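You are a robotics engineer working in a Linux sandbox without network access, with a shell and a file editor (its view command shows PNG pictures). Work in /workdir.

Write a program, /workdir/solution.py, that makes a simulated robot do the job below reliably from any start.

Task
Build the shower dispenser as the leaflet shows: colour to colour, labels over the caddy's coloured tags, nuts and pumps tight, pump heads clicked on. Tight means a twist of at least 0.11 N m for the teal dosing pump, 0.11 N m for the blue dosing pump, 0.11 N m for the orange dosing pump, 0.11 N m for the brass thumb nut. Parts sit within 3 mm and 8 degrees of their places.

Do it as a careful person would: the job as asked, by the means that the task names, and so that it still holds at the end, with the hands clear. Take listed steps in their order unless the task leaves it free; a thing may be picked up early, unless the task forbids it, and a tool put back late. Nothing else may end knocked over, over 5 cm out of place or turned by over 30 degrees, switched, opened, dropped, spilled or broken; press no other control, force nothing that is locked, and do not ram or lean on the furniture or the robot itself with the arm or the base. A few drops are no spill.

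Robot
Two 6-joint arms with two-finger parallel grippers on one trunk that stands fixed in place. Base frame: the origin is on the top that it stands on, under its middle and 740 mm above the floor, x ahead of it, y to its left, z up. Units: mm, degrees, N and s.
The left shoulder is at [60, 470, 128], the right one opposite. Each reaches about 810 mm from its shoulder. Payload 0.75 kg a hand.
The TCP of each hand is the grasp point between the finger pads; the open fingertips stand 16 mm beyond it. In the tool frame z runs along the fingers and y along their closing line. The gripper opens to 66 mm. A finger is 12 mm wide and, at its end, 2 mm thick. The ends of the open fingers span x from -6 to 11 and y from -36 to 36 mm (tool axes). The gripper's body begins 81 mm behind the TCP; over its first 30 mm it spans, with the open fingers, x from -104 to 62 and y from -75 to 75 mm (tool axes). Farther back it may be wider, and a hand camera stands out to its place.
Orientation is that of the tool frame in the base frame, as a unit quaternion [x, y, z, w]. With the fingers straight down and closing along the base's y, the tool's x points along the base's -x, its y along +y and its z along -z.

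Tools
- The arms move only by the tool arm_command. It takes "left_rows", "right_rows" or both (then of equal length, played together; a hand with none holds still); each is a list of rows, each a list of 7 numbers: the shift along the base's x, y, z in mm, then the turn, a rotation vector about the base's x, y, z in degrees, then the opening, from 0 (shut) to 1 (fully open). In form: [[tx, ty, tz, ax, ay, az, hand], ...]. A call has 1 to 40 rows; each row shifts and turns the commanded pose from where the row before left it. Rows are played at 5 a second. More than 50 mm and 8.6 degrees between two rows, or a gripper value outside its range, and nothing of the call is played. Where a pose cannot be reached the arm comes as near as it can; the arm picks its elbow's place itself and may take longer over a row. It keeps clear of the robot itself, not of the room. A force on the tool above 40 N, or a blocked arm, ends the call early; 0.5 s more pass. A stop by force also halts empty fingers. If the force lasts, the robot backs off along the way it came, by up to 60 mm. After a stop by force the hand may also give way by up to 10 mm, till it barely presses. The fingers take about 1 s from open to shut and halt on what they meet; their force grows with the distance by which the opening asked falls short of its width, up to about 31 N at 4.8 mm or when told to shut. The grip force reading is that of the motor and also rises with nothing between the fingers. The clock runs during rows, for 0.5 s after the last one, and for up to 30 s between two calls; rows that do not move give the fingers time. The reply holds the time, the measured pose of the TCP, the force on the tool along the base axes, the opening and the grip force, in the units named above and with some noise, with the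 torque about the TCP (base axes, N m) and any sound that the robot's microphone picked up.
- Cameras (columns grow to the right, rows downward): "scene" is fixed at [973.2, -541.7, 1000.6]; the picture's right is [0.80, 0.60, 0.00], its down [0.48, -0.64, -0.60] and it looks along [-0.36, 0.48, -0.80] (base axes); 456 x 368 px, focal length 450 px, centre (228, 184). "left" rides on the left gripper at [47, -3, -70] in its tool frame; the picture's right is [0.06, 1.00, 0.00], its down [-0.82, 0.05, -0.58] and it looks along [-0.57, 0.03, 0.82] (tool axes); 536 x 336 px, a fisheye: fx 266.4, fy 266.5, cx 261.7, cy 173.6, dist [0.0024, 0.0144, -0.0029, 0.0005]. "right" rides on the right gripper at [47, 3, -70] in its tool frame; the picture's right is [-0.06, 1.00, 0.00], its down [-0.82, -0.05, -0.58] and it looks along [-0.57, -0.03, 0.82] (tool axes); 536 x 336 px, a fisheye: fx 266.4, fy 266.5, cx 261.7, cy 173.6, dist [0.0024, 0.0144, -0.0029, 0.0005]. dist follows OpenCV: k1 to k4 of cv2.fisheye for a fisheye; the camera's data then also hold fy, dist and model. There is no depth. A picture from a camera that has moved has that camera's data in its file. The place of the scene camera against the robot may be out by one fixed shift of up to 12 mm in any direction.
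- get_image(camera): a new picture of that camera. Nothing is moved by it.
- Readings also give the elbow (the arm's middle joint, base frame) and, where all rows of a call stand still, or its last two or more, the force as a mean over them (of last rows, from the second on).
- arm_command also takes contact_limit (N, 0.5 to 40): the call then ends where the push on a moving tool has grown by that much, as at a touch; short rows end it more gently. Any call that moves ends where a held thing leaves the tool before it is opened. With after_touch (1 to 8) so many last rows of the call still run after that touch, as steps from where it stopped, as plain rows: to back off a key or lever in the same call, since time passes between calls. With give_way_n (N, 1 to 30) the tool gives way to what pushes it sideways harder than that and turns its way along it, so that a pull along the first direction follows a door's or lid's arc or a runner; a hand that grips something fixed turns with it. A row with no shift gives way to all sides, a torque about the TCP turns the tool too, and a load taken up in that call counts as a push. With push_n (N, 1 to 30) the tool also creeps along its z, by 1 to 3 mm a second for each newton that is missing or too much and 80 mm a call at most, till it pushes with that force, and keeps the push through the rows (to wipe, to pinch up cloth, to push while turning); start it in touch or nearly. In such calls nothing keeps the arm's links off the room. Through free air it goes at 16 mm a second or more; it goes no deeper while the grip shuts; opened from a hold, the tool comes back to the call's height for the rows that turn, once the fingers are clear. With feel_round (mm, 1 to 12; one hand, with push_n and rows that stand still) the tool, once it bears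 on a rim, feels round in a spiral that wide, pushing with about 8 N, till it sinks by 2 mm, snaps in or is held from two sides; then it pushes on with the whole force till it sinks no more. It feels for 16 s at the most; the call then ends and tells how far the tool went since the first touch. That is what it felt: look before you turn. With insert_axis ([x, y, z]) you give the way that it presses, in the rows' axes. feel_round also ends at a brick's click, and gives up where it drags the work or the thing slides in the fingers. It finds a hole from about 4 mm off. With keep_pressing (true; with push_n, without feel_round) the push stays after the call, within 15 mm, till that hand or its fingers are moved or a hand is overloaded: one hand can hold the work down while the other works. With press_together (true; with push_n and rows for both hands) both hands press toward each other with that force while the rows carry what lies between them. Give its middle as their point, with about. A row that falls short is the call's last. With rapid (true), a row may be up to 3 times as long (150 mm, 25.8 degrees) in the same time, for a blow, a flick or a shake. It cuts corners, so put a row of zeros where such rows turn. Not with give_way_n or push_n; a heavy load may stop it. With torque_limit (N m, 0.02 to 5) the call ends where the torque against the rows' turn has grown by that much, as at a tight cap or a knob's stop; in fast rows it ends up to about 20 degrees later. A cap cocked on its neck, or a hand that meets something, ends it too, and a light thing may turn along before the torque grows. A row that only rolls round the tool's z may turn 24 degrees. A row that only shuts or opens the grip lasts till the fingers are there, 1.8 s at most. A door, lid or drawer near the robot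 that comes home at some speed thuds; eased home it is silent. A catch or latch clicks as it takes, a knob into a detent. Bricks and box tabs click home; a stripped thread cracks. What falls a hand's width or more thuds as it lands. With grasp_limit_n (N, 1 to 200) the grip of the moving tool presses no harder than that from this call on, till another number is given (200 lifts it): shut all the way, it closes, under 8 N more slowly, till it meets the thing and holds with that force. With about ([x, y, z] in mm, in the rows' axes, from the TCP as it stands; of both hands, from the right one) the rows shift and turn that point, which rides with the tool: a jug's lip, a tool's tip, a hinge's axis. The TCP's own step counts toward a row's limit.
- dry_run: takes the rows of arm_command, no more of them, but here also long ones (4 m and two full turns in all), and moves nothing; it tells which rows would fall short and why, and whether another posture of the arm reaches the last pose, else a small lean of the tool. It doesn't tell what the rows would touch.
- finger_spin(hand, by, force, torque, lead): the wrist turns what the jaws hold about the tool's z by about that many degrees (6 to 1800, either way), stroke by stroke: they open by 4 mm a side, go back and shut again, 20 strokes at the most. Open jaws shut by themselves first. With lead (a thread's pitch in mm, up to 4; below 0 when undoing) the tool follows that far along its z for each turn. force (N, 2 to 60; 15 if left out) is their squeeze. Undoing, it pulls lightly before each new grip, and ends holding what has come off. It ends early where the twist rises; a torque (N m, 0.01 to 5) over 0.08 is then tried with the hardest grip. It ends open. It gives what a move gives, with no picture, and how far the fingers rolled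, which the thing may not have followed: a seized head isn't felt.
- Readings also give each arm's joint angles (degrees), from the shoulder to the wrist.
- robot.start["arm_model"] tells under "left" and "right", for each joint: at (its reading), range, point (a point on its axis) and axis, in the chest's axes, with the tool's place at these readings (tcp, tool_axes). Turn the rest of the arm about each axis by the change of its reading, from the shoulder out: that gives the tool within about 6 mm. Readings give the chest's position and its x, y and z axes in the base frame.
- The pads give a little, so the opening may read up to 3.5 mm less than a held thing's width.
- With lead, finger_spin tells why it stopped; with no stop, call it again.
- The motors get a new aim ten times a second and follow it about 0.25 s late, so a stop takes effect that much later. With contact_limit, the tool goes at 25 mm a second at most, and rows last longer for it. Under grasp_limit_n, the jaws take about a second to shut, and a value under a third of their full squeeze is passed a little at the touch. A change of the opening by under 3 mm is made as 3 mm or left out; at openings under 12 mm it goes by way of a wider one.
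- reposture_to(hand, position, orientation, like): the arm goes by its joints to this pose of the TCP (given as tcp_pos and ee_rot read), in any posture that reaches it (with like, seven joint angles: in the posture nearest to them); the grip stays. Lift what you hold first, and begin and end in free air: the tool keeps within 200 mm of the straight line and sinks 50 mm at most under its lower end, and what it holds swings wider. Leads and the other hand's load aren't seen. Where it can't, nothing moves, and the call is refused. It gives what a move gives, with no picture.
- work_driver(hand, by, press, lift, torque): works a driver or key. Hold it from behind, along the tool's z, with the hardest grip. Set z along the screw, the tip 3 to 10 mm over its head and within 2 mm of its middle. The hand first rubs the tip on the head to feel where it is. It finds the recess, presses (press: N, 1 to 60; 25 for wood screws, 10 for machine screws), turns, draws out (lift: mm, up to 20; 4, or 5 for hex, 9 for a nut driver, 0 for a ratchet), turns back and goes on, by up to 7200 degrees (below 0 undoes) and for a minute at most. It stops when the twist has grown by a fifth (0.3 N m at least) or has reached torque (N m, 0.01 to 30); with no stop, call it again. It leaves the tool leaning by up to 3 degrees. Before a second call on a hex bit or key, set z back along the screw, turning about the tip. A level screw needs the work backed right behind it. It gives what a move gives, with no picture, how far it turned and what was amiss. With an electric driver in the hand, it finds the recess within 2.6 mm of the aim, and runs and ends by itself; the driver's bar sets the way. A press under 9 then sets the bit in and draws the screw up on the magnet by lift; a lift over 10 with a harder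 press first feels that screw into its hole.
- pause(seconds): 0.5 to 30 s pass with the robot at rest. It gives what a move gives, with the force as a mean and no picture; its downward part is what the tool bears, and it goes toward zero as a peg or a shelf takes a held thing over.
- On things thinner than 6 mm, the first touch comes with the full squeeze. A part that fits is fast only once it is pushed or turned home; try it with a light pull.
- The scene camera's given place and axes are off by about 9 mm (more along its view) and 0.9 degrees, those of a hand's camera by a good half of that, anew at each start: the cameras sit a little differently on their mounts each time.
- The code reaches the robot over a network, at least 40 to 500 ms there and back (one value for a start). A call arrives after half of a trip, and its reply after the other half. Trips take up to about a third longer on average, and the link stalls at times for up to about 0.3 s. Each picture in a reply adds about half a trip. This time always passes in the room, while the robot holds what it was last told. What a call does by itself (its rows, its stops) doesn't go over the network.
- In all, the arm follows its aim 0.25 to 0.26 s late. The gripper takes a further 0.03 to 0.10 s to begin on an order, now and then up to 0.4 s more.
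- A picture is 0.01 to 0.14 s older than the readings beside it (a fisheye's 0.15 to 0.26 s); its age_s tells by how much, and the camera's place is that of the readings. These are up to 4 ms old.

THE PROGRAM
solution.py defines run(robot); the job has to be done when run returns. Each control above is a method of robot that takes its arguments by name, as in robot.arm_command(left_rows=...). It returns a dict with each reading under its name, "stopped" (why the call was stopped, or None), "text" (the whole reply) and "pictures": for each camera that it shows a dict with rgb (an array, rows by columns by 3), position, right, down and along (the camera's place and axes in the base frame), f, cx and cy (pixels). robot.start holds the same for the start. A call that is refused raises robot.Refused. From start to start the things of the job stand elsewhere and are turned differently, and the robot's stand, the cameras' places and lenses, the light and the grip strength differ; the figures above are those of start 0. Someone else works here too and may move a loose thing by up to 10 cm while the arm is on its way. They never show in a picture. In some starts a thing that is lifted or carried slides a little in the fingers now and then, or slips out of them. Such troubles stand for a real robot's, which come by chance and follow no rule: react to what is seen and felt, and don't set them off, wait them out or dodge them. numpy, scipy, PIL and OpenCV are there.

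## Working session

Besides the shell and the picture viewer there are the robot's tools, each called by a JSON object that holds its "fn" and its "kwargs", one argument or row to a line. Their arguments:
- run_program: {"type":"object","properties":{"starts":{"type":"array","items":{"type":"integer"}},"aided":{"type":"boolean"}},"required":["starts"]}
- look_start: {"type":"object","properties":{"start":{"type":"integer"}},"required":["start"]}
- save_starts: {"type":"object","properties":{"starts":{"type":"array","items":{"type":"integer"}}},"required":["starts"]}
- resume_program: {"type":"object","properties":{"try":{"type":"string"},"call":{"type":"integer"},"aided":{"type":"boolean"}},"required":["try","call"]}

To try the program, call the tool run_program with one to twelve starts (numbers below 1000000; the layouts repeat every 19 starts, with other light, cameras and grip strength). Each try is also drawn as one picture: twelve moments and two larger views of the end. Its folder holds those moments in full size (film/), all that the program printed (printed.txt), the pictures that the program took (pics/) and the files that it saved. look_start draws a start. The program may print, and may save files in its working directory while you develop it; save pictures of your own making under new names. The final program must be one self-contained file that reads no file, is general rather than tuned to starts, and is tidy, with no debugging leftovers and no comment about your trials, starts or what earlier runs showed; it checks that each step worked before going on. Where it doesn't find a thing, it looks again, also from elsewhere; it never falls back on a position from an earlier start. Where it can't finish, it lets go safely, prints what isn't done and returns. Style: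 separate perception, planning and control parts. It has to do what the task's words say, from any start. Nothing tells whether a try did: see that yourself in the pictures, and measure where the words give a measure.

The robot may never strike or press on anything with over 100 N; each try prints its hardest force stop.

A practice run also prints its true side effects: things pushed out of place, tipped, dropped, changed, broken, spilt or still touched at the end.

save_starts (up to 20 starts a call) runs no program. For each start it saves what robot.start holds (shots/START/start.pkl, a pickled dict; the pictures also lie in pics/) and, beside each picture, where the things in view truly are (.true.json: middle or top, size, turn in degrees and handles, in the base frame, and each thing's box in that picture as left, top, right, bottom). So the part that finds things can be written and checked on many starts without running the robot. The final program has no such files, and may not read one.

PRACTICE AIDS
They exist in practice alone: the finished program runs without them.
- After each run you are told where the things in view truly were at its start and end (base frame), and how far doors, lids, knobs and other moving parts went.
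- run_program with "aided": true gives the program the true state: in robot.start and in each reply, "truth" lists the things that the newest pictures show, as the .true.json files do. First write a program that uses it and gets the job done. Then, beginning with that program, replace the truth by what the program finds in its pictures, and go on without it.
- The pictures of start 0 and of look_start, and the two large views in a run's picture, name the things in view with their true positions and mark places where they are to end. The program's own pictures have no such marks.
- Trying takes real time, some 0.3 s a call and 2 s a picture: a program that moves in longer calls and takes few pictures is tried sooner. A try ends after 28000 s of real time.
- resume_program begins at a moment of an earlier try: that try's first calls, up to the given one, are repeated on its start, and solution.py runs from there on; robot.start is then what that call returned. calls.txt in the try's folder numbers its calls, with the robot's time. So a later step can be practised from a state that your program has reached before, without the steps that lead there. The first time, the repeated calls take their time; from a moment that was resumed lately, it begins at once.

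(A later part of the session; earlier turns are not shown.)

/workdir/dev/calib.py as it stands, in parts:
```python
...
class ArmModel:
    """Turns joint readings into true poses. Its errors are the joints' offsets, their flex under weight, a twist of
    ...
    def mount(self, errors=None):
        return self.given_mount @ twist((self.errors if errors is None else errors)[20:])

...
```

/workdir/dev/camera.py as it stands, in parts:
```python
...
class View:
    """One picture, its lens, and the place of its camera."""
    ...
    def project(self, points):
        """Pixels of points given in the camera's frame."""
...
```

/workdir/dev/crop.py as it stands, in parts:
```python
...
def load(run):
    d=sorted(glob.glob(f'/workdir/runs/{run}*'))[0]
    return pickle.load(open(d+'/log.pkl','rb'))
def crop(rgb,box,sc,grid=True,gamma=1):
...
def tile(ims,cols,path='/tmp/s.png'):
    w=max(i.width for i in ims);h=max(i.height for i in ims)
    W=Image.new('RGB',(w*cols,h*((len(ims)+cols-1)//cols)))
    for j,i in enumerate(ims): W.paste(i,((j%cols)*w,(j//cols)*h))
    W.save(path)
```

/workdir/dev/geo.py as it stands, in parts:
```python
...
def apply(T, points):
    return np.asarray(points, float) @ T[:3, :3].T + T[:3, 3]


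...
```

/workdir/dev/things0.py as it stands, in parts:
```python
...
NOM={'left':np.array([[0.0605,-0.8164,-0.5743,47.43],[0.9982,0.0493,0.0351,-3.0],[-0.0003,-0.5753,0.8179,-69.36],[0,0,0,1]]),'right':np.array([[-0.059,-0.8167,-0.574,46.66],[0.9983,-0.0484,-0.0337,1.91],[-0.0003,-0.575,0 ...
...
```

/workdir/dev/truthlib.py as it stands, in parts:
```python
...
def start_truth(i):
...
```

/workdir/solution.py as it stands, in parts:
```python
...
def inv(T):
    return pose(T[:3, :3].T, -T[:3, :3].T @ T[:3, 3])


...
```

```bash
cd /workdir/dev && cat things0.py devlib.py build.py explore_lib.py e3.py crop.py truthlib.py
```

```text
from camera import *
from kin import *
def caddy(pitch=66.7,outer=55.2,wall=3.0,h=27.3,px=118.9,pr=5.55,ph=110.1,sr=2.1,W=78.6,L=265.8,sy=0,top=128,th=8):
    s=Shape(5); s.prism(rectangle(L,W),0,th,'grey',foot=False)
    for k in (-1,0,1):
        m=(outer-wall)/2
        for w,d,cx,cy in [(outer,wall,0,m),(outer,wall,0,-m),(wall,outer,m,0),(wall,outer,-m,0)]:
            s.prism(rectangle(w,d,0,(cx+k*pitch,cy+sy)),th,h,None)
        for size,sg in ((outer,1),(outer-2*wall,-1)):
            o=rectangle(size,size,0,(k*pitch,sy))
            for a,b in zip(o,np.roll(o,-1,0)):
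                n=unit(np.cross(np.r_[b-a,0],Z))*sg
                s.edge(np.r_[a,h],np.r_[b,h],Z,n,'dark'); s.edge(np.r_[a,th],np.r_[b,th],n,-Z,'dark')
    for k in (-1,1):
        s.lathe([(pr,th),(pr,ph)],'metal',(k*px,0),foot=False); s.lathe([(sr,ph),(sr,top)],'metal',(k*px,0),foot=False)
    return s.done()
def bottle(paint='teal',W=48,c=8.5,sh=96,top=100,ch=3,nr=12,H=122,bore=8.6,fc=1.7):
    s=Shape(4)
    s.loft([(rectangle(W-2*fc,W-2*fc,c-fc),0),(rectangle(W,W,c),fc),(rectangle(W,W,c),sh),(rectangle(W-2*ch,W-2*ch,c),top)],paint,corner=c)
    s.lathe([(nr,top),(nr,H)],paint,foot=False)
    s.ring(at_height(circle(bore),H),Z,'dark')
    return s.done()
def pump(paint='teal',R=16.2,h=18.6,ch=1.4,r1=5.9,z1=29.7,r2=3.4,z2=38.4,rb=6.4,zb=-16.6,zc=-20.9,rt=2.15,zt=-86.2):
    s=Shape(3)
    s.lathe([(R,0),(R,h-ch),(R-ch,h)],paint)
    s.lathe([(r1,h),(r1,z1)],'white',foot=False); s.lathe([(r2,z1),(r2,z2)],'white',foot=False)
    s.lathe([(rt,zc),(rb,zb),(rb,0)],'white',foot=False,top=False); s.lathe([(rt,zt),(rt,zc)],'white',top=False)
    return s.done()
def head(paint='teal',R=11.5,H=18,ch=1.7,nw=7.3,nl=31.7,z0=11.2,z1=15.7):
    s=Shape(2.5)
    s.lathe([(R,0),(R,H-ch),(R-ch,H)],paint)
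    s.prism(rectangle(nw,nl-9,0,(0,-(nl+9)/2)),z0,z1,paint)
    return s.done()
def nut(R=12.8,H=16,ch=1.5,fc=1.3):
    s=Shape(2.5); s.lathe([(R-fc,0),(R,fc),(R,H-ch),(R-ch,H)],'brass'); return s.done()
def bar(L=264.5,W=44,pitch=66.5,hr=13.8,px=118.9,sr=4):
    s=Shape(5); s.prism(rectangle(L,W),0,6,None); s.ring(at_height(rectangle(L,W),6),Z,'metal')
    for x,r in ((-pitch,hr),(0,hr),(pitch,hr),(-px,sr),(px,sr)):
        s.ring(at_height(circle(r,(x,0),24 if r>6 else 12),6),Z,'metal',hole=True)
    return s.done()
def fingers(w,a=8.4,b=1.62,c=16.1,d=-.13,e=-1.5,f=-20.2,g=5.09,h=16.5,i=19.9):
    s=Shape(3); s.boxes=[np.zeros(7)]
    for sg in (1,-1):
        P=np.array([(a,b,c),(h,i,-25),(a,d,c),(e,d,c),(f,g,-35)]); P[:,1]=(P[:,1]+w/2)*sg
        s.edge(P[0]+.04*(P[1]-P[0]),P[1]-.04*(P[1]-P[0]),-Z,sg*Y,'dark',True); s.edge(P[2]*.85+P[3]*.15,P[2]*.15+P[3]*.85,-Z,-sg*Y,'dark',True); s.edge(P[3]+.04*(P[4]-P[3]),P[4],-Z,-sg*Y,'dark',True)
    return s.done()
NOM={'left':np.array([[0.0605,-0.8164,-0.5743,47.43],[0.9982,0.0493,0.0351,-3.0],[-0.0003,-0.5753,0.8179,-69.36],[0,0,0,1]]),'right':np.array([[-0.059,-0.8167,-0.574,46.66],[0.9983,-0.0484,-0.0337,1.91],[-0.0003,-0.575,0.8181,-70.24],[0,0,0,1]])}
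for h in NOM: NOM[h][:3,:3]=Rotation.from_matrix(NOM[h][:3,:3]).as_matrix()
def leaflet(w=420,y0=-96,y1=57,H=265,z0=0):
    s=Shape(12); c=np.array([(-w/2,y0,z0),(w/2,y0,z0),(w/2,y1,H),(-w/2,y1,H)]); s.ring(c,unit(np.cross(c[1]-c[0],c[2]-c[1])),'white'); s.boxes=[np.zeros(7)]
    return s.done()
def ptray(W=240,D=270,h=12,c=12,rw=212,rd=40,ry=88,rz_=97,rt=4,rx_=0):
    s=Shape(10); s.prism(rectangle(W,D,c),0,h,'grey',corner=c); s.prism(rectangle(rw,rd,0,(rx_,ry)),rz_-rt,rz_,'grey')
    return s.done()
def btray(W=240,D=280,h=12,c=12):
    s=Shape(10); s.prism(rectangle(W,D,c),0,h,'grey',corner=c)
    return s.done()
from things0 import *
from crop import load, crop, tile
from PIL import Image, ImageDraw
import pickle, time
np.set_printoptions(precision=2,suppress=True,linewidth=200)
def read_q(r, side):
    a = r[side + '_joint angles']; return np.array(a[:2] + a[3:], float)
def read_T(r, side):
    return pose(Rotation.from_quat(r[side + '_ee_rot']).as_matrix(), r[side + '_tcp_pos'])
def overlay(view,items,box=None,sc=3,gamma=.8):
    box=box or (0,0,view.width,view.height)
    im=crop(view.rgb,box,sc,False,gamma); d=ImageDraw.Draw(im)
    for k,(sh,T) in enumerate(items):
        idx,pix,nor=visible_edges(view,sh,T,[o for j,o in enumerate(items) if j!=k])
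        if not len(idx): continue
        off,bel=edge_offsets(view,pix,nor,sh.paints[idx],.8)
        for p,o in zip((pix-box[:2]+.5)*sc,bel): d.ellipse([p[0]-1,p[1]-1,p[0]+.5,p[1]+.5],fill='magenta' if o>.4 else 'red')
    return im
def around(view,sh,T,m=10):
    p=view.project(apply(T,sh.points)); lo=np.clip(p.min(0)-m,0,[view.width-20,view.height-20]); hi=np.maximum(np.minimum(p.max(0)+m,[view.width,view.height]),lo+20)
    return (int(lo[0]),int(lo[1]),int(hi[0]),int(hi[1]))
def zoom(v,sh,T,w=330,h=260,extra=()):
    b=around(v,sh,T); return overlay(v,[(sh,T),*extra],b,min(w/(b[2]-b[0]),h/(b[3]-b[1]),6))
def finger_mask(views):
    g=np.array([cv2.GaussianBlur(v.rgb.max(2),(0,0),1) for v in views])
    m=(np.percentile(g,80,axis=0)<135).astype('uint8')
    m=cv2.morphologyEx(m,cv2.MORPH_OPEN,np.ones((5,5)))
    return cv2.dilate(m,np.ones((9,9)))==0
def tpose(t,z=None):
    c=list(t['centre']); c[2]=t['foot_top_z'][0] if z is None else z
    return pose(rz(t['yaw']),c)
def find(l,name): return [t for t in l['truth'] if t['name']==name]
from calib import *
def mkview(l,models):
    v=View(l['pic']); h=l['cam']
    if h in SIDES:
        v.model=models[h]; v.joints=joints_near(h,v.given@inv(NOM[h]),read_q(l['read'],h)); v.weight=weight_torques(h,v.joints); v.camera=v.model.camera(v); v.opening=l['read'][h+'_gripper_width']
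    return v
def bundle(make,dims,obs,free,sigma,sched=(1.5,1,.8,.8),prior=.3):
    """obs: (view, guess pose in camera frame[, extra args]); per-view pose within sigma"""
    dims=dict(dims); Ts=[o[1] for o in obs]; sw=np.zeros(len(obs)); P=np.diag(np.r_[1/np.square(sigma),1/.15**2])
    for sp in sched:
        n=len(free); H=np.eye(n)*prior; b=np.zeros(n); back=[]; R=[]; memo={}
        for k,(o,T) in enumerate(zip(obs,Ts)):
            v=o[0]; a=tuple(o[2:])
            if a not in memo:
                sh=make(*a,**dims); memo[a]=sh,[(make(*a,**{**dims,f:dims[f]+1e-5}).points-sh.points)/1e-5 for f in free]
            sh,D=memo[a]
            idx,pix,nor=visible_edges(v,sh,T)
            if len(idx)<5: back.append(None); continue
            off,w=edge_offsets(v,pix+sw[k]*nor,nor,sh.paints[idx],sp); p=sh.points[idx]; R.append(off[w>.5]); w=np.sqrt(w)/(.4*sp)/np.sqrt(max(1,w.sum()/60))
            jac=lambda q:((v.project(apply(T,q))-pix)*nor).sum(1)/1e-2*w
            A=np.array([jac(apply(twist(e*1e-2),p)) for e in np.eye(6)]+[w]).T; B=np.array([jac(p+1e-2*d[idx]) for d in D]).T; r=off*w
            Ai=np.linalg.inv(A.T@A+P); g0=A.T@r-P@np.r_[untwist(inv(o[1])@T),sw[k]]; H+=B.T@B-B.T@A@Ai@A.T@B; b+=B.T@r-B.T@A@Ai@g0; back.append((Ai,A,B,g0))
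        x=np.linalg.solve(H,b)
        for f,d in zip(free,x): dims[f]+=d
        for k,z in enumerate(back):
            if z: Ai,A,B,g0=z; y=Ai@(g0-A.T@B@x); Ts[k]=Ts[k]@twist(y[:6]); sw[k]+=y[6]
    e=dict(zip(free,np.sqrt(np.diag(np.linalg.inv(H)))))
    print(' '.join(f'{k}={dims[k]:.2f}±{e[k]:.2f}' for k in free),'| rms',np.concatenate(R).std().round(2),'swell',sw.mean().round(2))
    return dims,Ts
import inspect
def defaults(f): return {k:p.default for k,p in inspect.signature(f).parameters.items() if isinstance(p.default,(int,float))}
import re, sys
out = []
for f in sys.argv[1:]:
    src = open('/workdir/dev/' + f).read()
    names = [g[:-3] for g in sys.argv[1:]]
    src = '\n'.join(l for l in src.split('\n') if not re.match(r'from (%s) import \*' % '|'.join(names), l))
    out.append(src.strip('\n'))
open('/workdir/solution.py', 'w').write('\n\n\n'.join(out) + '\n')
from kin import *
import pickle
CAM = {}
def read_q(r, side):
    a = r[side + '_joint angles']; return np.array(a[:2] + a[3:], float)
def read_T(r, side):
    return pose(Rotation.from_quat(r[side + '_ee_rot']).as_matrix(), r[side + '_tcp_pos'])
def tool(p, yaw=0, lean=0, lean_az=None):
    """fingers down, camera looking to azimuth yaw; leaned by lean toward lean_az"""
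    R = rz(yaw) @ ry(180)
    if lean_az is None: lean_az = yaw
    R = rot(-lean * (rz(lean_az) @ Y)) @ R
    return pose(R, p)
class Rig:
    def __init__(s, robot):
        s.robot = robot; s.r = robot.start
        s.cmd = {h: read_T(s.r, h) for h in SIDES}
        s.open = {h: min(1, s.r[h + '_gripper_width'] / 65.9) for h in SIDES}
        s.log = []
    def q(s, h): return read_q(s.r, h)
    def T(s, h): return read_T(s.r, h)
    def play(s, h, poses, opening=None, **kw):
        if opening is not None: s.open[h] = opening
        rows = []; T = s.cmd[h]
        for P in poses:
            rows.append([*(P[:3, 3] - T[:3, 3]), *rotvec(P[:3, :3] @ T[:3, :3].T), s.open[h]]); T = P
        rows = [[float(v) for v in r] for r in rows]
        for i in range(0, len(rows), 40):
            s.r = s.robot.arm_command(**{h + '_rows': rows[i:i + 40]}, **kw)
            if s.r['stopped']:
                print('STOP', s.r['stopped']); s.cmd[h] = s.T(h); return s.r
        s.cmd[h] = T
        return s.r
    def line(s, h, T, opening=None, step=30, turn=6, hold=0, **kw):
        A = s.cmd[h]; w = rotvec(T[:3, :3] @ A[:3, :3].T); d = T[:3, 3] - A[:3, 3]
        n = max(1, int(np.ceil(max(np.linalg.norm(d) / step, np.linalg.norm(w) / turn))))
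        return s.play(h, [pose(rot(w * k / n) @ A[:3, :3], A[:3, 3] + d * k / n) for k in range(1, n + 1)] + [T] * hold, opening, **kw)
    def joint(s, h, T, opening=None, hold=1):
        q0 = ik(h, s.cmd[h], s.q(h), 0); q1 = ik(h, T, q0)
        if q1 is None: print('NO IK', T[:3, 3]); return None
        n = 1
        while True:
            P = [s.cmd[h]] + [fk(h, q0 + (q1 - q0) * k / n) for k in range(1, n + 1)]
            if all(np.linalg.norm(a[:3, 3] - b[:3, 3]) < 40 and np.linalg.norm(rotvec(a[:3, :3] @ b[:3, :3].T)) < 8.3 for a, b in zip(P, P[1:])): break
            n += 1
        return s.play(h, P[1:] + [P[-1]] * hold, opening)
    def shot(s, cam, tag=''):
        r = s.robot.get_image(camera=cam)
        s.log.append(dict(tag=tag, cam=cam, pic=r['pictures'][cam], truth=r.get('truth'), read={k: v for k, v in s.r.items() if k not in ('pictures', 'truth', 'arm_model')}, cmd={h: s.cmd[h].copy() for h in SIDES}))
        if cam in SIDES:
            E = s.T(cam); C = s.cmd[cam]
            print(len(s.log) - 1, tag, cam, np.round(E[:3, 3], 1), 'err', np.round(E[:3, 3] - C[:3, 3], 1), np.round(rotvec(E[:3, :3] @ C[:3, :3].T), 1), s.q(cam), s.r[cam + '_force'])
        return r
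    def say(s, h, tag=''):
        E = s.T(h); C = s.cmd[h]
        extra = {k: v for k, v in s.r.items() if not k.startswith(('left_', 'right_', 'chest')) and k not in ('pictures', 'truth', 'arm_model', 'text') and 'joints allow' not in k}
        print(tag, h, np.round(E[:3, 3], 1), 'err', np.round(E[:3, 3] - C[:3, 3], 1), np.round(rotvec(E[:3, :3] @ C[:3, :3].T), 1), 'F', s.r[h + '_force'], 'M', s.r[h + '_wrist_torque'], 'w', s.r[h + '_gripper_width'], s.r[h + '_finger_force'], extra)
    def save(s):
        pickle.dump(s.log, open('log.pkl', 'wb'))
def truth(r, name):
    return [t for t in r['truth'] if t['name'] == name]
from explore_lib import *
CAMT = pose(np.array([[0,-0.817,-0.574],[1,0,0],[0,-0.574,0.819]]), (47,0,-70))
class Spy:
    def __init__(s, robot): s.robot=robot; s.start=robot.start; s.calls=[]; s.tag=''
    def __getattr__(s, name):
        def call(**kw):
            r=getattr(s.robot,name)(**kw)
            if name!='get_image': s.calls.append((s.tag,name,kw,{k:v for k,v in r.items() if k not in ('pictures','truth')}))
            return r
        return call
def hand_pts(T):
    P=[]
    for z,x0,x1,y in [(16,-6,11,37),(-10,-12,16,48),(-45,-18,25,65),(-81,-45,62,75),(-140,-45,62,75),(-200,-40,40,45),(-245,-40,40,45)]:
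        for x in np.linspace(x0,x1,4):
            for yy in np.linspace(-y,y,7): P.append((x,yy,z))
    for z in (-81,-135):
        for x in (-104,-75):
            for y in (-25,0,25): P.append((x,y,z))
    P.append((60,0,-55))
    return apply(T,P)
def boxes(r):
    B=[]
    for t in r['truth']:
        if t['tilt']>10: B.append((pose(None,t['centre']),np.array([70,70,8])))
        elif 'parts tray' in t['name']: B.append((pose(rz(t['yaw']),t['centre'])@pose(None,(0,88,0)),np.array([110,25,49])))
        else: B.append((pose(rz(t['yaw']),t['centre']),np.array(t['size'])/2))
    return B
def clear(T,B,m):
    P=hand_pts(T)
    if P[:,2].min()<m: return False
    for Tb,h in B:
        if np.any(np.all(np.abs(apply(inv(Tb),P))<h+m,axis=1)): return False
    return True
def run(robot):
    robot=Spy(robot); g = Rig(robot); rng=np.random.default_rng(1)
    B=boxes(robot.start); st=robot.start
    def go(h,T):
        q0=g.q(h); q1=ik(h,T,q0,8)
        if q1 is None or abs(q1[3])>100 or q1[4]<15: return False
        if not all(clear(fk(h,q0+(q1-q0)*s),B,20 if s>0.15 else 5) for s in np.linspace(0.05,1,20)): return False
        g.joint(h,T); return True
    def views(h,name,n,dist,k=0,dz=0):
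        c=np.array(truth(st,name)[k]['centre'])+dz*Z; done=0
        for _ in range(4000):
            R=tool((0,0,0),rng.uniform(-180,180),rng.uniform(0,50),rng.uniform(-180,180))
            C=R@CAMT
            d=rng.uniform(*dist); aim=unit(C[:3,2]-rng.uniform(0.0,0.35)*C[:3,1])
            R[:3,3]=c-aim*d-C[:3,3]
            if go(h,R):
                g.shot(h,name); done+=1
                if done==n: return
        print('few',name,done)
    def step(h,d,w=(0,0,0),**kw):
        g.play(h,[pose(rot(w)@g.cmd[h][:3,:3],g.cmd[h][:3,3]+d)],**kw)
    try:
        L='left';R='right'
        g.line(R,tool((340,-100,300),0)); g.joint(R,tool((400,-400,250),0))
        g.joint(L,tool((400,120,200),-45))
        for h in (L,):
            robot.tag='creep'
            for s in (0.5,1,3): g.r=robot.pause(seconds=s)
            for ax,name,s in ((Z,'z',2.5),(X,'x',1.5),(Y,'y',1.5)):
                robot.tag=name
                for sg in [-1]*8+[1]*8: step(h,ax*s*sg)
            robot.tag='fine'
            for sg in [1]*6: step(h,Y*.3*sg)
            robot.tag='roll'
            for sg in [-1]*5+[1]*5: step(h,0*X,Z*.3*sg)
            robot.tag='rnd'
            for k in range(20): step(h,rng.normal(0,6,3),rng.normal(0,1,3))
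        robot.tag='touch'
        
        g.joint(R,tool((310,-400,200),0),0); g.line(R,tool((310,-400,60),0))
        g.line(R,tool((310,-400,-10),0),step=5,contact_limit=5); g.say(R,'touch'); print(g.r['text'])
        g.r=robot.pause(seconds=1); g.say(R,'pause')
        for k in range(3): step(R,0*X); g.say(R,'zero')
        for k in range(6): step(R,3*Z); g.say(R,'up')
        for k in range(10): step(R,-3*Z); g.say(R,'down')
        g.line(R,tool((310,-400,150),0),1)
        robot.tag='views'
        g.joint(L,tool((400,400,250),0),1)
        g.joint(R,tool((400,-400,250),0),1)
        views(L,'teal pump head',6,(100,130))
        views(L,'brass thumb nut',5,(100,130))
        views(L,'orange dosing pump',6,(110,150))
        g.line(L,pose(g.cmd[L][:3,:3],g.cmd[L][:3,3]+[0,0,120]))
        g.joint(L,tool((400,400,250),0))
        views(R,'blue pump bottle',6,(110,150),dz=40)
        g.line(R,pose(g.cmd[R][:3,:3],g.cmd[R][:3,3]+[0,0,60]))
    finally:
        g.save(); pickle.dump(robot.calls,open('calls.pkl','wb'))
import sys, pickle, glob
from PIL import Image, ImageDraw
import numpy as np
def load(run):
    d=sorted(glob.glob(f'/workdir/runs/{run}*'))[0]
    return pickle.load(open(d+'/log.pkl','rb'))
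def crop(rgb,box,sc,grid=True,gamma=1):
    x0,y0,x1,y1=box
    a=(255*(rgb/255.)**gamma).astype('uint8')
    im=Image.fromarray(a).crop(box).resize((int((x1-x0)*sc),int((y1-y0)*sc)),Image.BICUBIC)
    d=ImageDraw.Draw(im)
    if grid:
        for x in range((x0//20+1)*20,x1,20): d.line([((x-x0+.5)*sc,0),((x-x0+.5)*sc,6)],fill='red'); d.text(((x-x0)*sc,7),str(x),fill='red')
        for y in range((y0//20+1)*20,y1,20): d.line([(0,(y-y0+.5)*sc),(6,(y-y0+.5)*sc)],fill='red'); d.text((7,(y-y0)*sc),str(y),fill='red')
    return im
def tile(ims,cols,path='/tmp/s.png'):
    w=max(i.width for i in ims);h=max(i.height for i in ims)
    W=Image.new('RGB',(w*cols,h*((len(ims)+cols-1)//cols)))
    for j,i in enumerate(ims): W.paste(i,((j%cols)*w,(j//cols)*h))
    W.save(path)
import json, pickle
def start_truth(i):
    D={}
    for c in ('scene','left','right'):
        for x in json.load(open(f'/workdir/shots/{i}/pics/000_{c}.true.json'))['things']:
            D[(x['name'],tuple(x['centre']))]=x
    t=list(D.values()); names={x['name']:x for x in t}
    import numpy as np
    if 'pump parts tray' not in names:
        n=[x for x in t if 'nut' in x['name']]; c=np.mean([x['centre'] for x in n],0); y=np.radians(n[0]['yaw'])
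        t.append(dict(name='pump parts tray',centre=[c[0]-75*np.sin(y),c[1]+75*np.cos(y),49],size=[240,270,97],yaw=n[0]['yaw'],tilt=0))
    if 'pump bottle tray' not in names:
        b=names['locking bar']; y=np.radians(b['yaw']-90)
        t.append(dict(name='pump bottle tray',centre=[b['centre'][0]+70*np.cos(y),b['centre'][1]+70*np.sin(y),8],size=[240,280,16],yaw=b['yaw']-90,tilt=0))
    return t
```

View /workdir/start0/pics/000_scene.png

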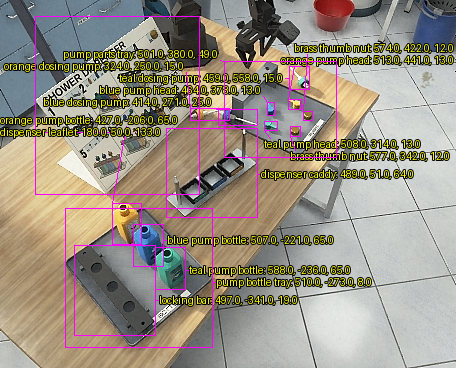

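```bash
cd /workdir/dev && python -c "
from truthlib import *
import numpy as np
for i in range(19):
    t=start_truth(i)
    print('---',i)
    print('; '.join('%s %s y%d%s'%(x['name'].replace('dosing ','').replace('pump bottle','bot').replace('pump head','head').replace('brass thumb ','')[:14],[int(v) for v in x['centre']],x['yaw'],(' t%d'%x['tilt'] if x['tilt']>3 else '')) for x in sorted(t,key=lambda x:x['name'])))
"; python -c "
import json
print(json.load(open('/workdir/shots/0/pics/000_scene.true.json'))['things'][:6])"; ls /workdir/runs /workdir/runs/006*
```

```text
--- 0
blue pump [414, 271, 25] y87 t86; blue bot [507, -221, 65] y80; blue head [464, 378, 13] y-140; nut [577, 342, 12] y92; nut [574, 422, 12] y92; dispenser cadd [489, 51, 64] y79; dispenser leaf [180, 50, 133] y92; locking bar [497, -341, 19] y170; orange pump [324, 250, 15] y55 t88; orange bot [427, -206, 65] y80; orange head [513, 441, 13] y-89; bot tray [510, -273, 8] y80; pump parts tra [501, 380, 49] y92; teal pump [459, 558, 15] y58 t88; teal bot [588, -236, 65] y80; teal head [508, 314, 13] y92
--- 1
blue pump [339, 365, 15] y-83 t88; blue bot [513, -299, 65] y73; blue head [520, 336, 13] y-31; nut [585, 280, 12] y90; nut [585, 360, 12] y90; dispenser cadd [488, 8, 64] y77; dispenser leaf [160, 3, 133] y91; locking bar [489, -418, 19] y163; orange pump [352, 194, 15] y-20 t89; orange bot [434, -275, 65] y73; orange head [485, 421, 13] y150; bot tray [509, -351, 8] y73; pump parts tra [510, 320, 49] y90; teal pump [311, 346, 15] y96 t88; teal bot [591, -323, 65] y73; teal head [515, 254, 13] y90
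--- 2
blue pump [496, 158, 15] y-89 t88; blue bot [502, -294, 65] y101; blue head [510, 317, 13] y85; nut [576, 272, 12] y85; nut [583, 351, 12] y85; dispenser cadd [490, -34, 64] y84; dispenser leaf [218, 31, 133] y96; locking bar [509, -409, 19] y174; orange pump [376, 305, 19] y-168 t88; orange bot [428, -280, 65] y84; orange head [480, 415, 13] y165; bot tray [516, -340, 8] y84; pump parts tra [505, 318, 49] y85; teal pump [641, 376, 16] y66 t90; teal bot [591, -297, 65] y84; teal head [505, 252, 13] y85
--- 3
blue pump [344, 399, 15] y7 t89; blue bot [508, -300, 65] y93; blue head [535, 308, 13] y-40; nut [585, 280, 12] y90; nut [585, 360, 12] y90; dispenser cadd [480, -17, 64] y90; dispenser leaf [181, 31, 133] y84; locking bar [527, -419, 19] y-177; orange pump [351, 336, 15] y-35 t88; orange bot [426, -305, 65] y93; orange head [517, 379, 13] y126; bot tray [523, -349, 8] y93; pump parts tra [510, 320, 49] y90; teal pump [398, 454, 15] y-8 t88; teal bot [590, -295, 65] y93; teal head [515, 254, 13] y90
--- 4
blue pump [641, 310, 19] y133 t88; blue bot [498, -301, 65] y169; blue head [463, 353, 13] y-12; nut [585, 280, 12] y90; nut [585, 360, 12] y90; dispenser cadd [485, 0, 64] y90; dispenser leaf [180, 0, 133] y90; locking bar [510, -390, 19] y180; orange pump [553, 196, 15] y-134 t88; orange bot [416, -270, 65] y90; orange head [515, 386, 13] y90; bot tray [510, -320, 8] y90; pump parts tra [510, 320, 49] y90; teal pump [692, 209, 13] y57 t85; teal bot [580, -270, 65] y90; teal head [515, 254, 13] y90
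--- 5
blue pump [370, 410, 19] y-162 t88; blue bot [503, -314, 65] y-174; blue head [455, 337, 13] y-48; nut [558, 264, 12] y75; nut [579, 342, 12] y75; dispenser cadd [489, -8, 64] y99; dispenser leaf [204, 15, 133] y89; locking bar [537, -434, 19] y-177; orange pump [584, 215, 20] y151 t77; orange bot [437, -319, 65] y93; orange head [498, 418, 13] y166; bot tray [533, -364, 8] y93; pump parts tra [496, 323, 49] y75; teal pump [560, 438, 19] y79 t88; teal bot [600, -311, 65] y93; teal head [484, 258, 13] y75
--- 6
blue pump [499, 475, 15] y-174 t88; blue bot [499, -313, 65] y25; blue head [501, 314, 13] y143; nut [585, 280, 12] y90; nut [585, 360, 12] y90; dispenser cadd [462, -5, 64] y104; dispenser leaf [171, -22, 133] y87; locking bar [533, -427, 19] y-163; orange pump [459, 143, 15] y1 t88; orange bot [408, -339, 65] y107; orange head [536, 411, 13] y90; bot tray [512, -360, 8] y-253; pump parts tra [510, 320, 49] y90; teal pump [332, 174, 15] y108 t88; teal bot [565, -292, 65] y107; teal head [515, 254, 13] y90
--- 7
blue pump [400, 201, 15] y165 t88; blue bot [555, -337, 65] y-94; blue head [489, 346, 13] y-82; nut [593, 274, 12] y83; nut [602, 353, 12] y83; dispenser cadd [461, -1, 64] y107; dispenser leaf [209, 46, 133] y94; locking bar [529, -394, 19] y174; orange pump [593, 415, 19] y146 t88; orange bot [448, -265, 65] y84; orange head [534, 388, 13] y85; bot tray [536, -324, 8] y84; pump parts tra [523, 322, 49] y83; teal pump [412, 458, 19] y-171 t95; teal bot [611, -281, 65] y84; teal head [520, 256, 13] y83
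--- 8
blue pump [653, 395, 19] y-25 t88; blue bot [531, -284, 65] y82; blue head [474, 358, 13] y-18; nut [598, 288, 12] y92; nut [596, 368, 12] y92; dispenser cadd [449, -5, 64] y77; dispenser leaf [191, -53, 133] y97; locking bar [526, -404, 19] y172; orange pump [538, 449, 15] y44 t88; orange bot [450, -272, 65] y82; orange head [525, 392, 13] y92; bot tray [535, -334, 8] y82; pump parts tra [522, 326, 49] y92; teal pump [684, 80, 15] y77 t88; teal bot [612, -295, 65] y82; teal head [530, 260, 13] y92
--- 9
blue pump [631, 483, 15] y-110 t88; blue bot [506, -293, 65] y5; blue head [532, 389, 13] y-15; nut [596, 324, 12] y93; nut [592, 404, 12] y93; dispenser cadd [472, 27, 64] y66; dispenser leaf [183, 100, 133] y96; locking bar [543, -377, 19] y-173; orange pump [677, 398, 15] y169 t90; orange bot [435, -269, 65] y97; orange head [488, 448, 13] y41; bot tray [535, -308, 8] y97; pump parts tra [519, 361, 49] y93; teal pump [616, 328, 19] y175 t88; teal bot [598, -250, 65] y97; teal head [527, 295, 13] y93
--- 10
blue pump [404, 170, 15] y-90 t88; blue bot [502, -325, 65] y173; blue head [502, 324, 13] y92; nut [574, 287, 12] y92; nut [571, 367, 12] y92; dispenser cadd [491, -3, 64] y92; dispenser leaf [179, -7, 133] y92; locking bar [495, -388, 19] y170; orange pump [303, 175, 15] y149 t88; orange bot [423, -254, 65] y80; orange head [467, 396, 13] y102; bot tray [507, -319, 8] y80; pump parts tra [497, 324, 49] y92; teal pump [355, 325, 15] y22 t88; teal bot [585, -282, 65] y80; teal head [505, 259, 13] y92
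--- 11
blue pump [653, 148, 15] y145 t88; blue bot [494, -303, 65] y90; blue head [478, 314, 13] y-173; nut [585, 280, 12] y90; nut [585, 360, 12] y90; dispenser cadd [462, -5, 64] y78; dispenser leaf [182, 7, 133] y94; locking bar [505, -423, 19] y180; orange pump [587, 417, 19] y52 t88; orange bot [412, -303, 65] y90; orange head [508, 402, 13] y39; bot tray [505, -353, 8] y90; pump parts tra [510, 320, 49] y90; teal pump [403, 255, 19] y-22 t88; teal bot [576, -303, 65] y90; teal head [515, 254, 13] y90
--- 12
blue pump [704, 101, 5] y-1 t67; blue bot [501, -340, 65] y12; blue head [520, 260, 13] y-28; nut [585, 230, 12] y90; nut [585, 310, 12] y90; dispenser cadd [485, -50, 64] y90; dispenser leaf [180, -50, 133] y90; locking bar [510, -440, 19] y180; orange pump [370, 329, 15] y-32 t88; orange bot [416, -320, 65] y90; orange head [515, 336, 13] y90; bot tray [510, -370, 8] y90; pump parts tra [510, 270, 49] y90; teal pump [589, 384, 18] y6 t87; teal bot [580, -320, 65] y90; teal head [515, 204, 13] y90
--- 13
blue pump [666, 218, 15] y126 t88; blue bot [493, -323, 65] y76; blue head [516, 307, 13] y-122; nut [603, 290, 12] y96; nut [596, 369, 12] y96; dispenser cadd [466, -15, 64] y96; dispenser leaf [186, -43, 133] y82; locking bar [479, -423, 19] y167; orange pump [342, 380, 15] y86 t88; orange bot [414, -285, 65] y77; orange head [524, 388, 13] y97; bot tray [495, -354, 8] y77; pump parts tra [525, 322, 49] y96; teal pump [505, 449, 15] y-88 t88; teal bot [574, -321, 65] y77; teal head [536, 257, 13] y96
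--- 14
blue pump [340, 228, 19] y178 t75; blue bot [510, -290, 65] y98; blue head [516, 311, 13] y88; nut [585, 269, 12] y88; nut [587, 349, 12] y88; dispenser cadd [457, -40, 64] y89; dispenser leaf [173, 0, 133] y88; locking bar [538, -407, 19] y-172; orange pump [339, 141, 15] y-38 t88; orange bot [429, -301, 65] y98; orange head [518, 377, 13] y88; bot tray [529, -338, 8] y98; pump parts tra [511, 311, 49] y88; teal pump [421, 134, 15] y172 t88; teal bot [591, -278, 65] y98; teal head [514, 245, 13] y88
--- 15
blue pump [373, 343, 15] y24 t88; blue bot [521, -305, 65] y92; blue head [514, 317, 13] y92; nut [585, 280, 12] y92; nut [583, 360, 12] y92; dispenser cadd [462, 9, 64] y96; dispenser leaf [189, 14, 133] y95; locking bar [537, -424, 19] y-178; orange pump [677, 321, 15] y171 t90; orange bot [439, -307, 65] y92; orange head [526, 398, 13] y-67; bot tray [534, -354, 8] y92; pump parts tra [509, 317, 49] y92; teal pump [458, 434, 15] y-99 t88; teal bot [603, -302, 65] y92; teal head [517, 251, 13] y92
--- 16
blue pump [435, 173, 15] y-90 t88; blue bot [502, -299, 65] y83; blue head [497, 330, 13] y94; nut [570, 295, 12] y94; nut [564, 375, 12] y94; dispenser cadd [459, -40, 64] y102; dispenser leaf [184, 52, 133] y88; locking bar [500, -420, 19] y173; orange pump [578, 216, 15] y-41 t88; orange bot [421, -290, 65] y83; orange head [444, 420, 13] y142; bot tray [508, -350, 8] y83; pump parts tra [492, 330, 49] y94; teal pump [601, 461, 15] y9 t88; teal bot [583, -309, 65] y83; teal head [502, 264, 13] y94
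--- 17
blue pump [443, 457, 15] y-91 t89; blue bot [492, -314, 65] y97; blue head [518, 343, 13] y-35; nut [596, 286, 12] y91; nut [594, 366, 12] y91; dispenser cadd [436, -6, 64] y86; dispenser leaf [198, -28, 133] y96; locking bar [485, -417, 19] y164; orange pump [609, 210, 19] y-131 t88; orange bot [429, -275, 65] y74; orange head [505, 426, 13] y171; bot tray [505, -350, 8] y74; pump parts tra [520, 324, 49] y91; teal pump [338, 351, 15] y101 t88; teal bot [586, -321, 65] y74; teal head [527, 258, 13] y91
--- 18
blue pump [663, 285, 19] y58 t88; blue bot [512, -311, 65] y-25; blue head [490, 294, 13] y172; nut [608, 272, 12] y89; nut [610, 352, 12] y89; dispenser cadd [467, -14, 64] y98; dispenser leaf [182, -23, 133] y90; locking bar [520, -384, 19] y-174; orange pump [433, 133, 15] y93 t88; orange bot [414, -275, 65] y96; orange head [541, 380, 13] y89; bot tray [513, -315, 8] y96; pump parts tra [534, 313, 49] y89; teal pump [354, 324, 15] y5 t89; teal bot [577, -258, 65] y96; teal head [538, 248, 13] y89
[{'name': 'dispenser caddy', 'centre': [489.0, 51.0, 64.0], 'size': [266.0, 80.0, 128.0], 'yaw': 79.0, 'tilt': 0, 'foot_top_z': [0.0, 128.0], 'box': [166, 128, 257, 217]}, {'name': 'teal pump bottle', 'centre': [588.0, -236.0, 65.0], 'size': [48.0, 48.0, 122.0], 'yaw': 80.0, 'tilt': 0, 'foot_top_z': [4.0, 126.0], 'box': [155, 247, 185, 289]}, {'name': 'blue pump bottle', 'centre': [507.0, -221.0, 65.0], 'size': [48.0, 48.0, 122.0], 'yaw': 80.0, 'tilt': 0, 'foot_top_z': [4.0, 126.0], 'box': [133, 224, 163, 266]}, {'name': 'orange pump bottle', 'centre': [427.0, -206.0, 65.0], 'size': [48.0, 48.0, 122.0], 'yaw': 80.0, 'tilt': 0, 'foot_top_z': [4.0, 126.0], 'box': [112, 203, 141, 244]}, {'name': 'locking bar', 'centre': [497.0, -341.0, 19.0], 'size': [262.0, 44.0,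 6.0], 'yaw': 170.0, 'tilt': 0, 'foot_top_z': [16.0, 22.0], 'box': [74, 245, 155, 335]}, {'name': 'teal dosing pump', 'centre': [459.0, 558.0, 15.0], 'size': [32.0, 32.0, 125.0], 'yaw': 58.0, 'tilt': 88, 'foot_top_z': [-9.0, 38.0], 'box': [289, 66, 309, 89]}]
/workdir/runs:
002_start4
003_start0
004_start0
005_start8
006_start8

/workdir/runs/006_start8:
calls.pkl
calls.txt
film
film.png
log.pkl
pics
printed.txt
solution.py
```

```bash
cd /workdir/dev && cat t6.py | head -40; python -c "
from devlib import *
L=load('005')
print([(i,l['cam'],l['tag'],l['read'].get(l['cam']+'_gripper_width')) for i,l in enumerate(L)])
L=load('004')
print([(i,l['cam'],l['tag'],l['read'].get(l['cam']+'_gripper_width')) for i,l in enumerate(L)])
"
```

```text
from devlib import *
_,CUR,DIM=pickle.load(open('/tmp/cal8b.pkl','rb')); models={h:ArmModel(h,NOM[h]) for h in SIDES}
L=load('005'); L6=load('006'); V={i:mkview(L[i],models) for i in range(1,65)}; V.update({100+i:mkview(l,models) for i,l in enumerate(L6)})
M={'left':finger_mask([V[i] for i in range(1,23)]),'right':finger_mask([V[i] for i in range(33,65)])}
for i in V: V[i].usable=M[V[i].model.side]
G=pickle.load(open('/tmp/sights.pkl','rb'))
class S0:
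    def __init__(s,d): s.view=V[d['i']]; s.T=d['T']; s.eq=d['eq']
    def equations(s,*a): return s.eq
t0=time.time(); groups=[(g[1],np.array([.35,.35,.25,.03,.03,.35]),[S0(d) for d in g[2]]) for g in G]
P=calibrate(list(models.values()),groups); print(time.time()-t0)
for v in V.values(): v.camera=v.model.camera(v)
for m in models.values(): print(m.errors)
from truthlib import start_truth
TR=start_truth(8)
def tr(n,k=0): return [t for t in TR if t['name']==n][k]
LEFT=list(range(15,23))+list(range(100,109)); RIGHT=list(range(47,65))+[109,110]; CAD=list(range(1,15))+list(range(33,47))
pickle.dump({h:m.errors for h,m in models.items()},open('/tmp/cal8c.pkl','wb'))
if __name__=='__main__':
  for (key,_,_),W,g in zip(G,P,groups):
    make={'caddy':caddy,'bar':bar}.get(key[0])
    if make: d=defaults(make); bundle(make,d,[(s.view,inv(s.view.camera)@W) for s in g[2]],[f for f in d if f not in ('top','sy','th')],[.4,.4,.4,.2,.2,.2],(2.5,1.5,1,.8))
  dims=defaults(pump); Ws={}
  for rnd in range(3):
    obs=[]
    for c in ('blue','orange'):
        sh=pump(c,**dims); t=tr(c+' dosing pump'); vs=[V[i] for i in LEFT]
        if rnd==0:
            t0=time.time(); poses=[pose(rz(a)@rx(90),t['centre'])@pose(None,(0,0,23)) for a in range(0,360,10)]; sf=level_shifts(15,5); sc=search(vs,sh,poses,sf,5); k,j=np.unravel_index(sc.argmax(),sc.shape); Ws[c]=shifted(poses[k],sf[j]); print(c,sc.max(),time.time()-t0)
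        S=[sight(v,sh,inv(v.camera)@Ws[c],[4,4,4,4,4,1] if rnd==0 else [1,1,1,1,1,1],6 if rnd==0 else 3) for v in vs]; S=[s for s in S if s and s.count>40 and s.quality>.4]
        Ws[c]=fuse(Ws[c],[4,4,4,5,5,.1],S); print(len(S),np.array([s.quality for s in S]),Ws[c][:3,2:].T,t['centre'],apply(inv(Ws[c]),t['centre']))
        obs+=[(s.view,inv(s.view.camera)@Ws[c],c) for s in S]
    dims,Ts=bundle(pump,dims,obs,list(dims),[.4,.4,.4,.3,.3,.2],(5,4,2.5,1.5,1,.8))
  o=sorted(range(len(obs)),key=lambda j:length(Ts[j][:3,3]))
  tile([zoom(obs[j][0],pump(*obs[j][2:],**dims),Ts[j],430,300) for j in o[:6]],3)
[(0, 'scene', '', None), (1, 'left', 'dispenser caddy', 66.0), (2, 'left', 'dispenser caddy', 66.0), (3, 'left', 'dispenser caddy', 66.0), (4, 'left', 'dispenser caddy', 66.0), (5, 'left', 'dispenser caddy', 66.0), (6, 'left', 'dispenser caddy', 66.0), (7, 'left', 'dispenser caddy', 66.0), (8, 'left', 'dispenser caddy', 66.0), (9, 'left', 'dispenser caddy', 66.0), (10, 'left', 'dispenser caddy', 66.0), (11, 'left', 'dispenser caddy', 66.0), (12, 'left', 'dispenser caddy', 66.0), (13, 'left', 'dispenser caddy', 66.0), (14, 'left', 'dispenser caddy', 66.0), (15, 'left', 'pump parts tray', 66.0), (16, 'left', 'pump parts tray', 66.0), (17, 'left', 'pump parts tray', 66.0), (18, 'left', 'pump parts tray', 66.0), (19, 'left', 'pump parts tray', 66.0), (20, 'left', 'pump parts tray', 66.0), (21, 'left', 'pump parts tray', 66.0), (22, 'left', 'pump parts tray', 66.0), (23, 'left', 'open0.75', 50.0), (24, 'right', 'open0.75', 50.0), (25, 'left', 'open0.5', 33.0), (26, 'right', 'open0.5', 33.0), (27, 'left', 'open0.25', 17.0), (28, 'right', 'open0.25', 17.0), (29, 'left', 'open0', 0.0), (30, 'right', 'open0', 0.0), (31, 'left', 'open1', 66.0), (32, 'right', 'open1', 66.0), (33, 'right',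 'dispenser caddy', 66.0), (34, 'right', 'dispenser caddy', 66.0), (35, 'right', 'dispenser caddy', 66.0), (36, 'right', 'dispenser caddy', 66.0), (37, 'right', 'dispenser caddy', 66.0), (38, 'right', 'dispenser caddy', 66.0), (39, 'right', 'dispenser caddy', 66.0), (40, 'right', 'dispenser caddy', 66.0), (41, 'right', 'dispenser caddy', 66.0), (42, 'right', 'dispenser caddy', 66.0), (43, 'right', 'dispenser caddy', 66.0), (44, 'right', 'dispenser caddy', 66.0), (45, 'right', 'dispenser caddy', 66.0), (46, 'right', 'dispenser caddy', 66.0), (47, 'right', 'locking bar', 66.0), (48, 'right', 'locking bar', 66.0), (49, 'right', 'locking bar', 66.0), (50, 'right', 'locking bar', 66.0), (51, 'right', 'locking bar', 66.0), (52, 'right', 'locking bar', 66.0), (53, 'right', 'locking bar', 66.0), (54, 'right', 'locking bar', 66.0), (55, 'right', 'teal pump bottle', 66.0), (56, 'right', 'teal pump bottle', 66.0), (57, 'right', 'teal pump bottle', 66.0), (58, 'right', 'teal pump bottle', 66.0), (59, 'right', 'teal pump bottle', 66.0), (60, 'right', 'orange pump bottle', 66.0), (61, 'right', 'orange pump bottle', 66.0), (62, 'right', 'orange pump bottle', 66.0), (63, 'right', 'orange pump bottle', 66.0), (64, 'right', 'orange pump bottle', 66.0), (65, 'left', 'push', 0.0), (66, 'scene', '', None)]
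[(0, 'left', 'pump', 66.0), (1, 'left', 'pump', 66.0), (2, 'left', 'pump', 66.0), (3, 'left', 'heads', 66.0), (4, 'left', 'heads', 66.0), (5, 'left', 'heads', 66.0), (6, 'left', 'heads', 66.0), (7, 'left', 'heads', 66.0), (8, 'left', 'caddy', 66.0), (9, 'left', 'caddy', 66.0), (10, 'left', 'caddy', 66.0), (11, 'left', 'caddy', 66.0), (12, 'left', 'caddy', 66.0), (13, 'left', 'leaf', 66.0), (14, 'left', 'leaf', 66.0), (15, 'left', 'leaf', 66.0), (16, 'left', 'leaf', 66.0), (17, 'left', 'leaf', 66.0), (18, 'left', 'leaf', 66.0), (19, 'left', 'caddy', 66.0), (20, 'left', 'park', 66.0), (21, 'right', 'bar', 66.0), (22, 'right', 'bar', 66.0), (23, 'right', 'bar', 66.0), (24, 'right', 'bar', 66.0), (25, 'right', 'bottle', 66.0), (26, 'right', 'bottle', 66.0), (27, 'right', 'bottle', 66.0), (28, 'right', 'caddy', 66.0), (29, 'right', 'caddy', 66.0), (30, 'right', 'caddy', 66.0), (31, 'scene', '', None)]
```

```bash
cd /workdir/dev && cat > f1.py <<'E'
from devlib import *
L=load('005'); L4=load('004')
cal=pickle.load(open('/tmp/cal8c.pkl','rb')); print(cal)
m=ArmModel('left',NOM['left']); m.errors=cal['left']
def draw(l,w):
    v=View(l['pic']); im=crop(v.rgb,(0,100,536,336),1.5,False,.6); d=ImageDraw.Draw(im); C=inv(m.mount())
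    for sg in (1,-1):
        for P,col in (([(8.4,1.6,16),(16.5,20,-25),(20,30,-50),(24,42,-81)],'red'),([(8.4,0,16),(-1.5,0,16),(-20,5,-35),(-25,10,-81)],'lime'),([(8.4,0,16),(16.5,3,-25),(24,10,-81)],'cyan')):
            P=np.array(P,float); P=np.vstack([np.linspace(a,b,10) for a,b in zip(P,P[1:])]); P[:,1]=(P[:,1]+w/2)*sg
            for p in (v.project(apply(C,P))-(0,100)+.5)*1.5: d.ellipse([p[0]-1,p[1]-1,p[0]+1,p[1]+1],fill=col)
    return im
tile([draw(L[31],66),draw(L[25],33),draw(L[29],0),crop(L4[14]['pic']['rgb'],(0,0,536,236),1.5,False)],2)
E
python f1.py
```

```text
{'left': array([-0.12, -0.16, -0.41,  0.35,  0.54,  5.66,  0.  ,  0.02,  0.09, -0.06,  0.03,  0.12,  1.81,  0.48, -1.71, -0.08,  0.  ,  0.  , -0.05, -0.07, -0.18, -2.6 ,  6.55,  0.08,  0.23,  0.12]), 'right': array([-0.74, -0.17,  0.15,  1.92,  2.21,  4.03,  0.  , -0.  , -0.08, -0.03,  0.18, -0.04,  5.88, -1.84, -1.02,  0.01,  0.18, -0.  ,  0.64,  0.5 , -1.23, -4.03,  6.46,  0.1 ,  0.19,  0.18])}
```

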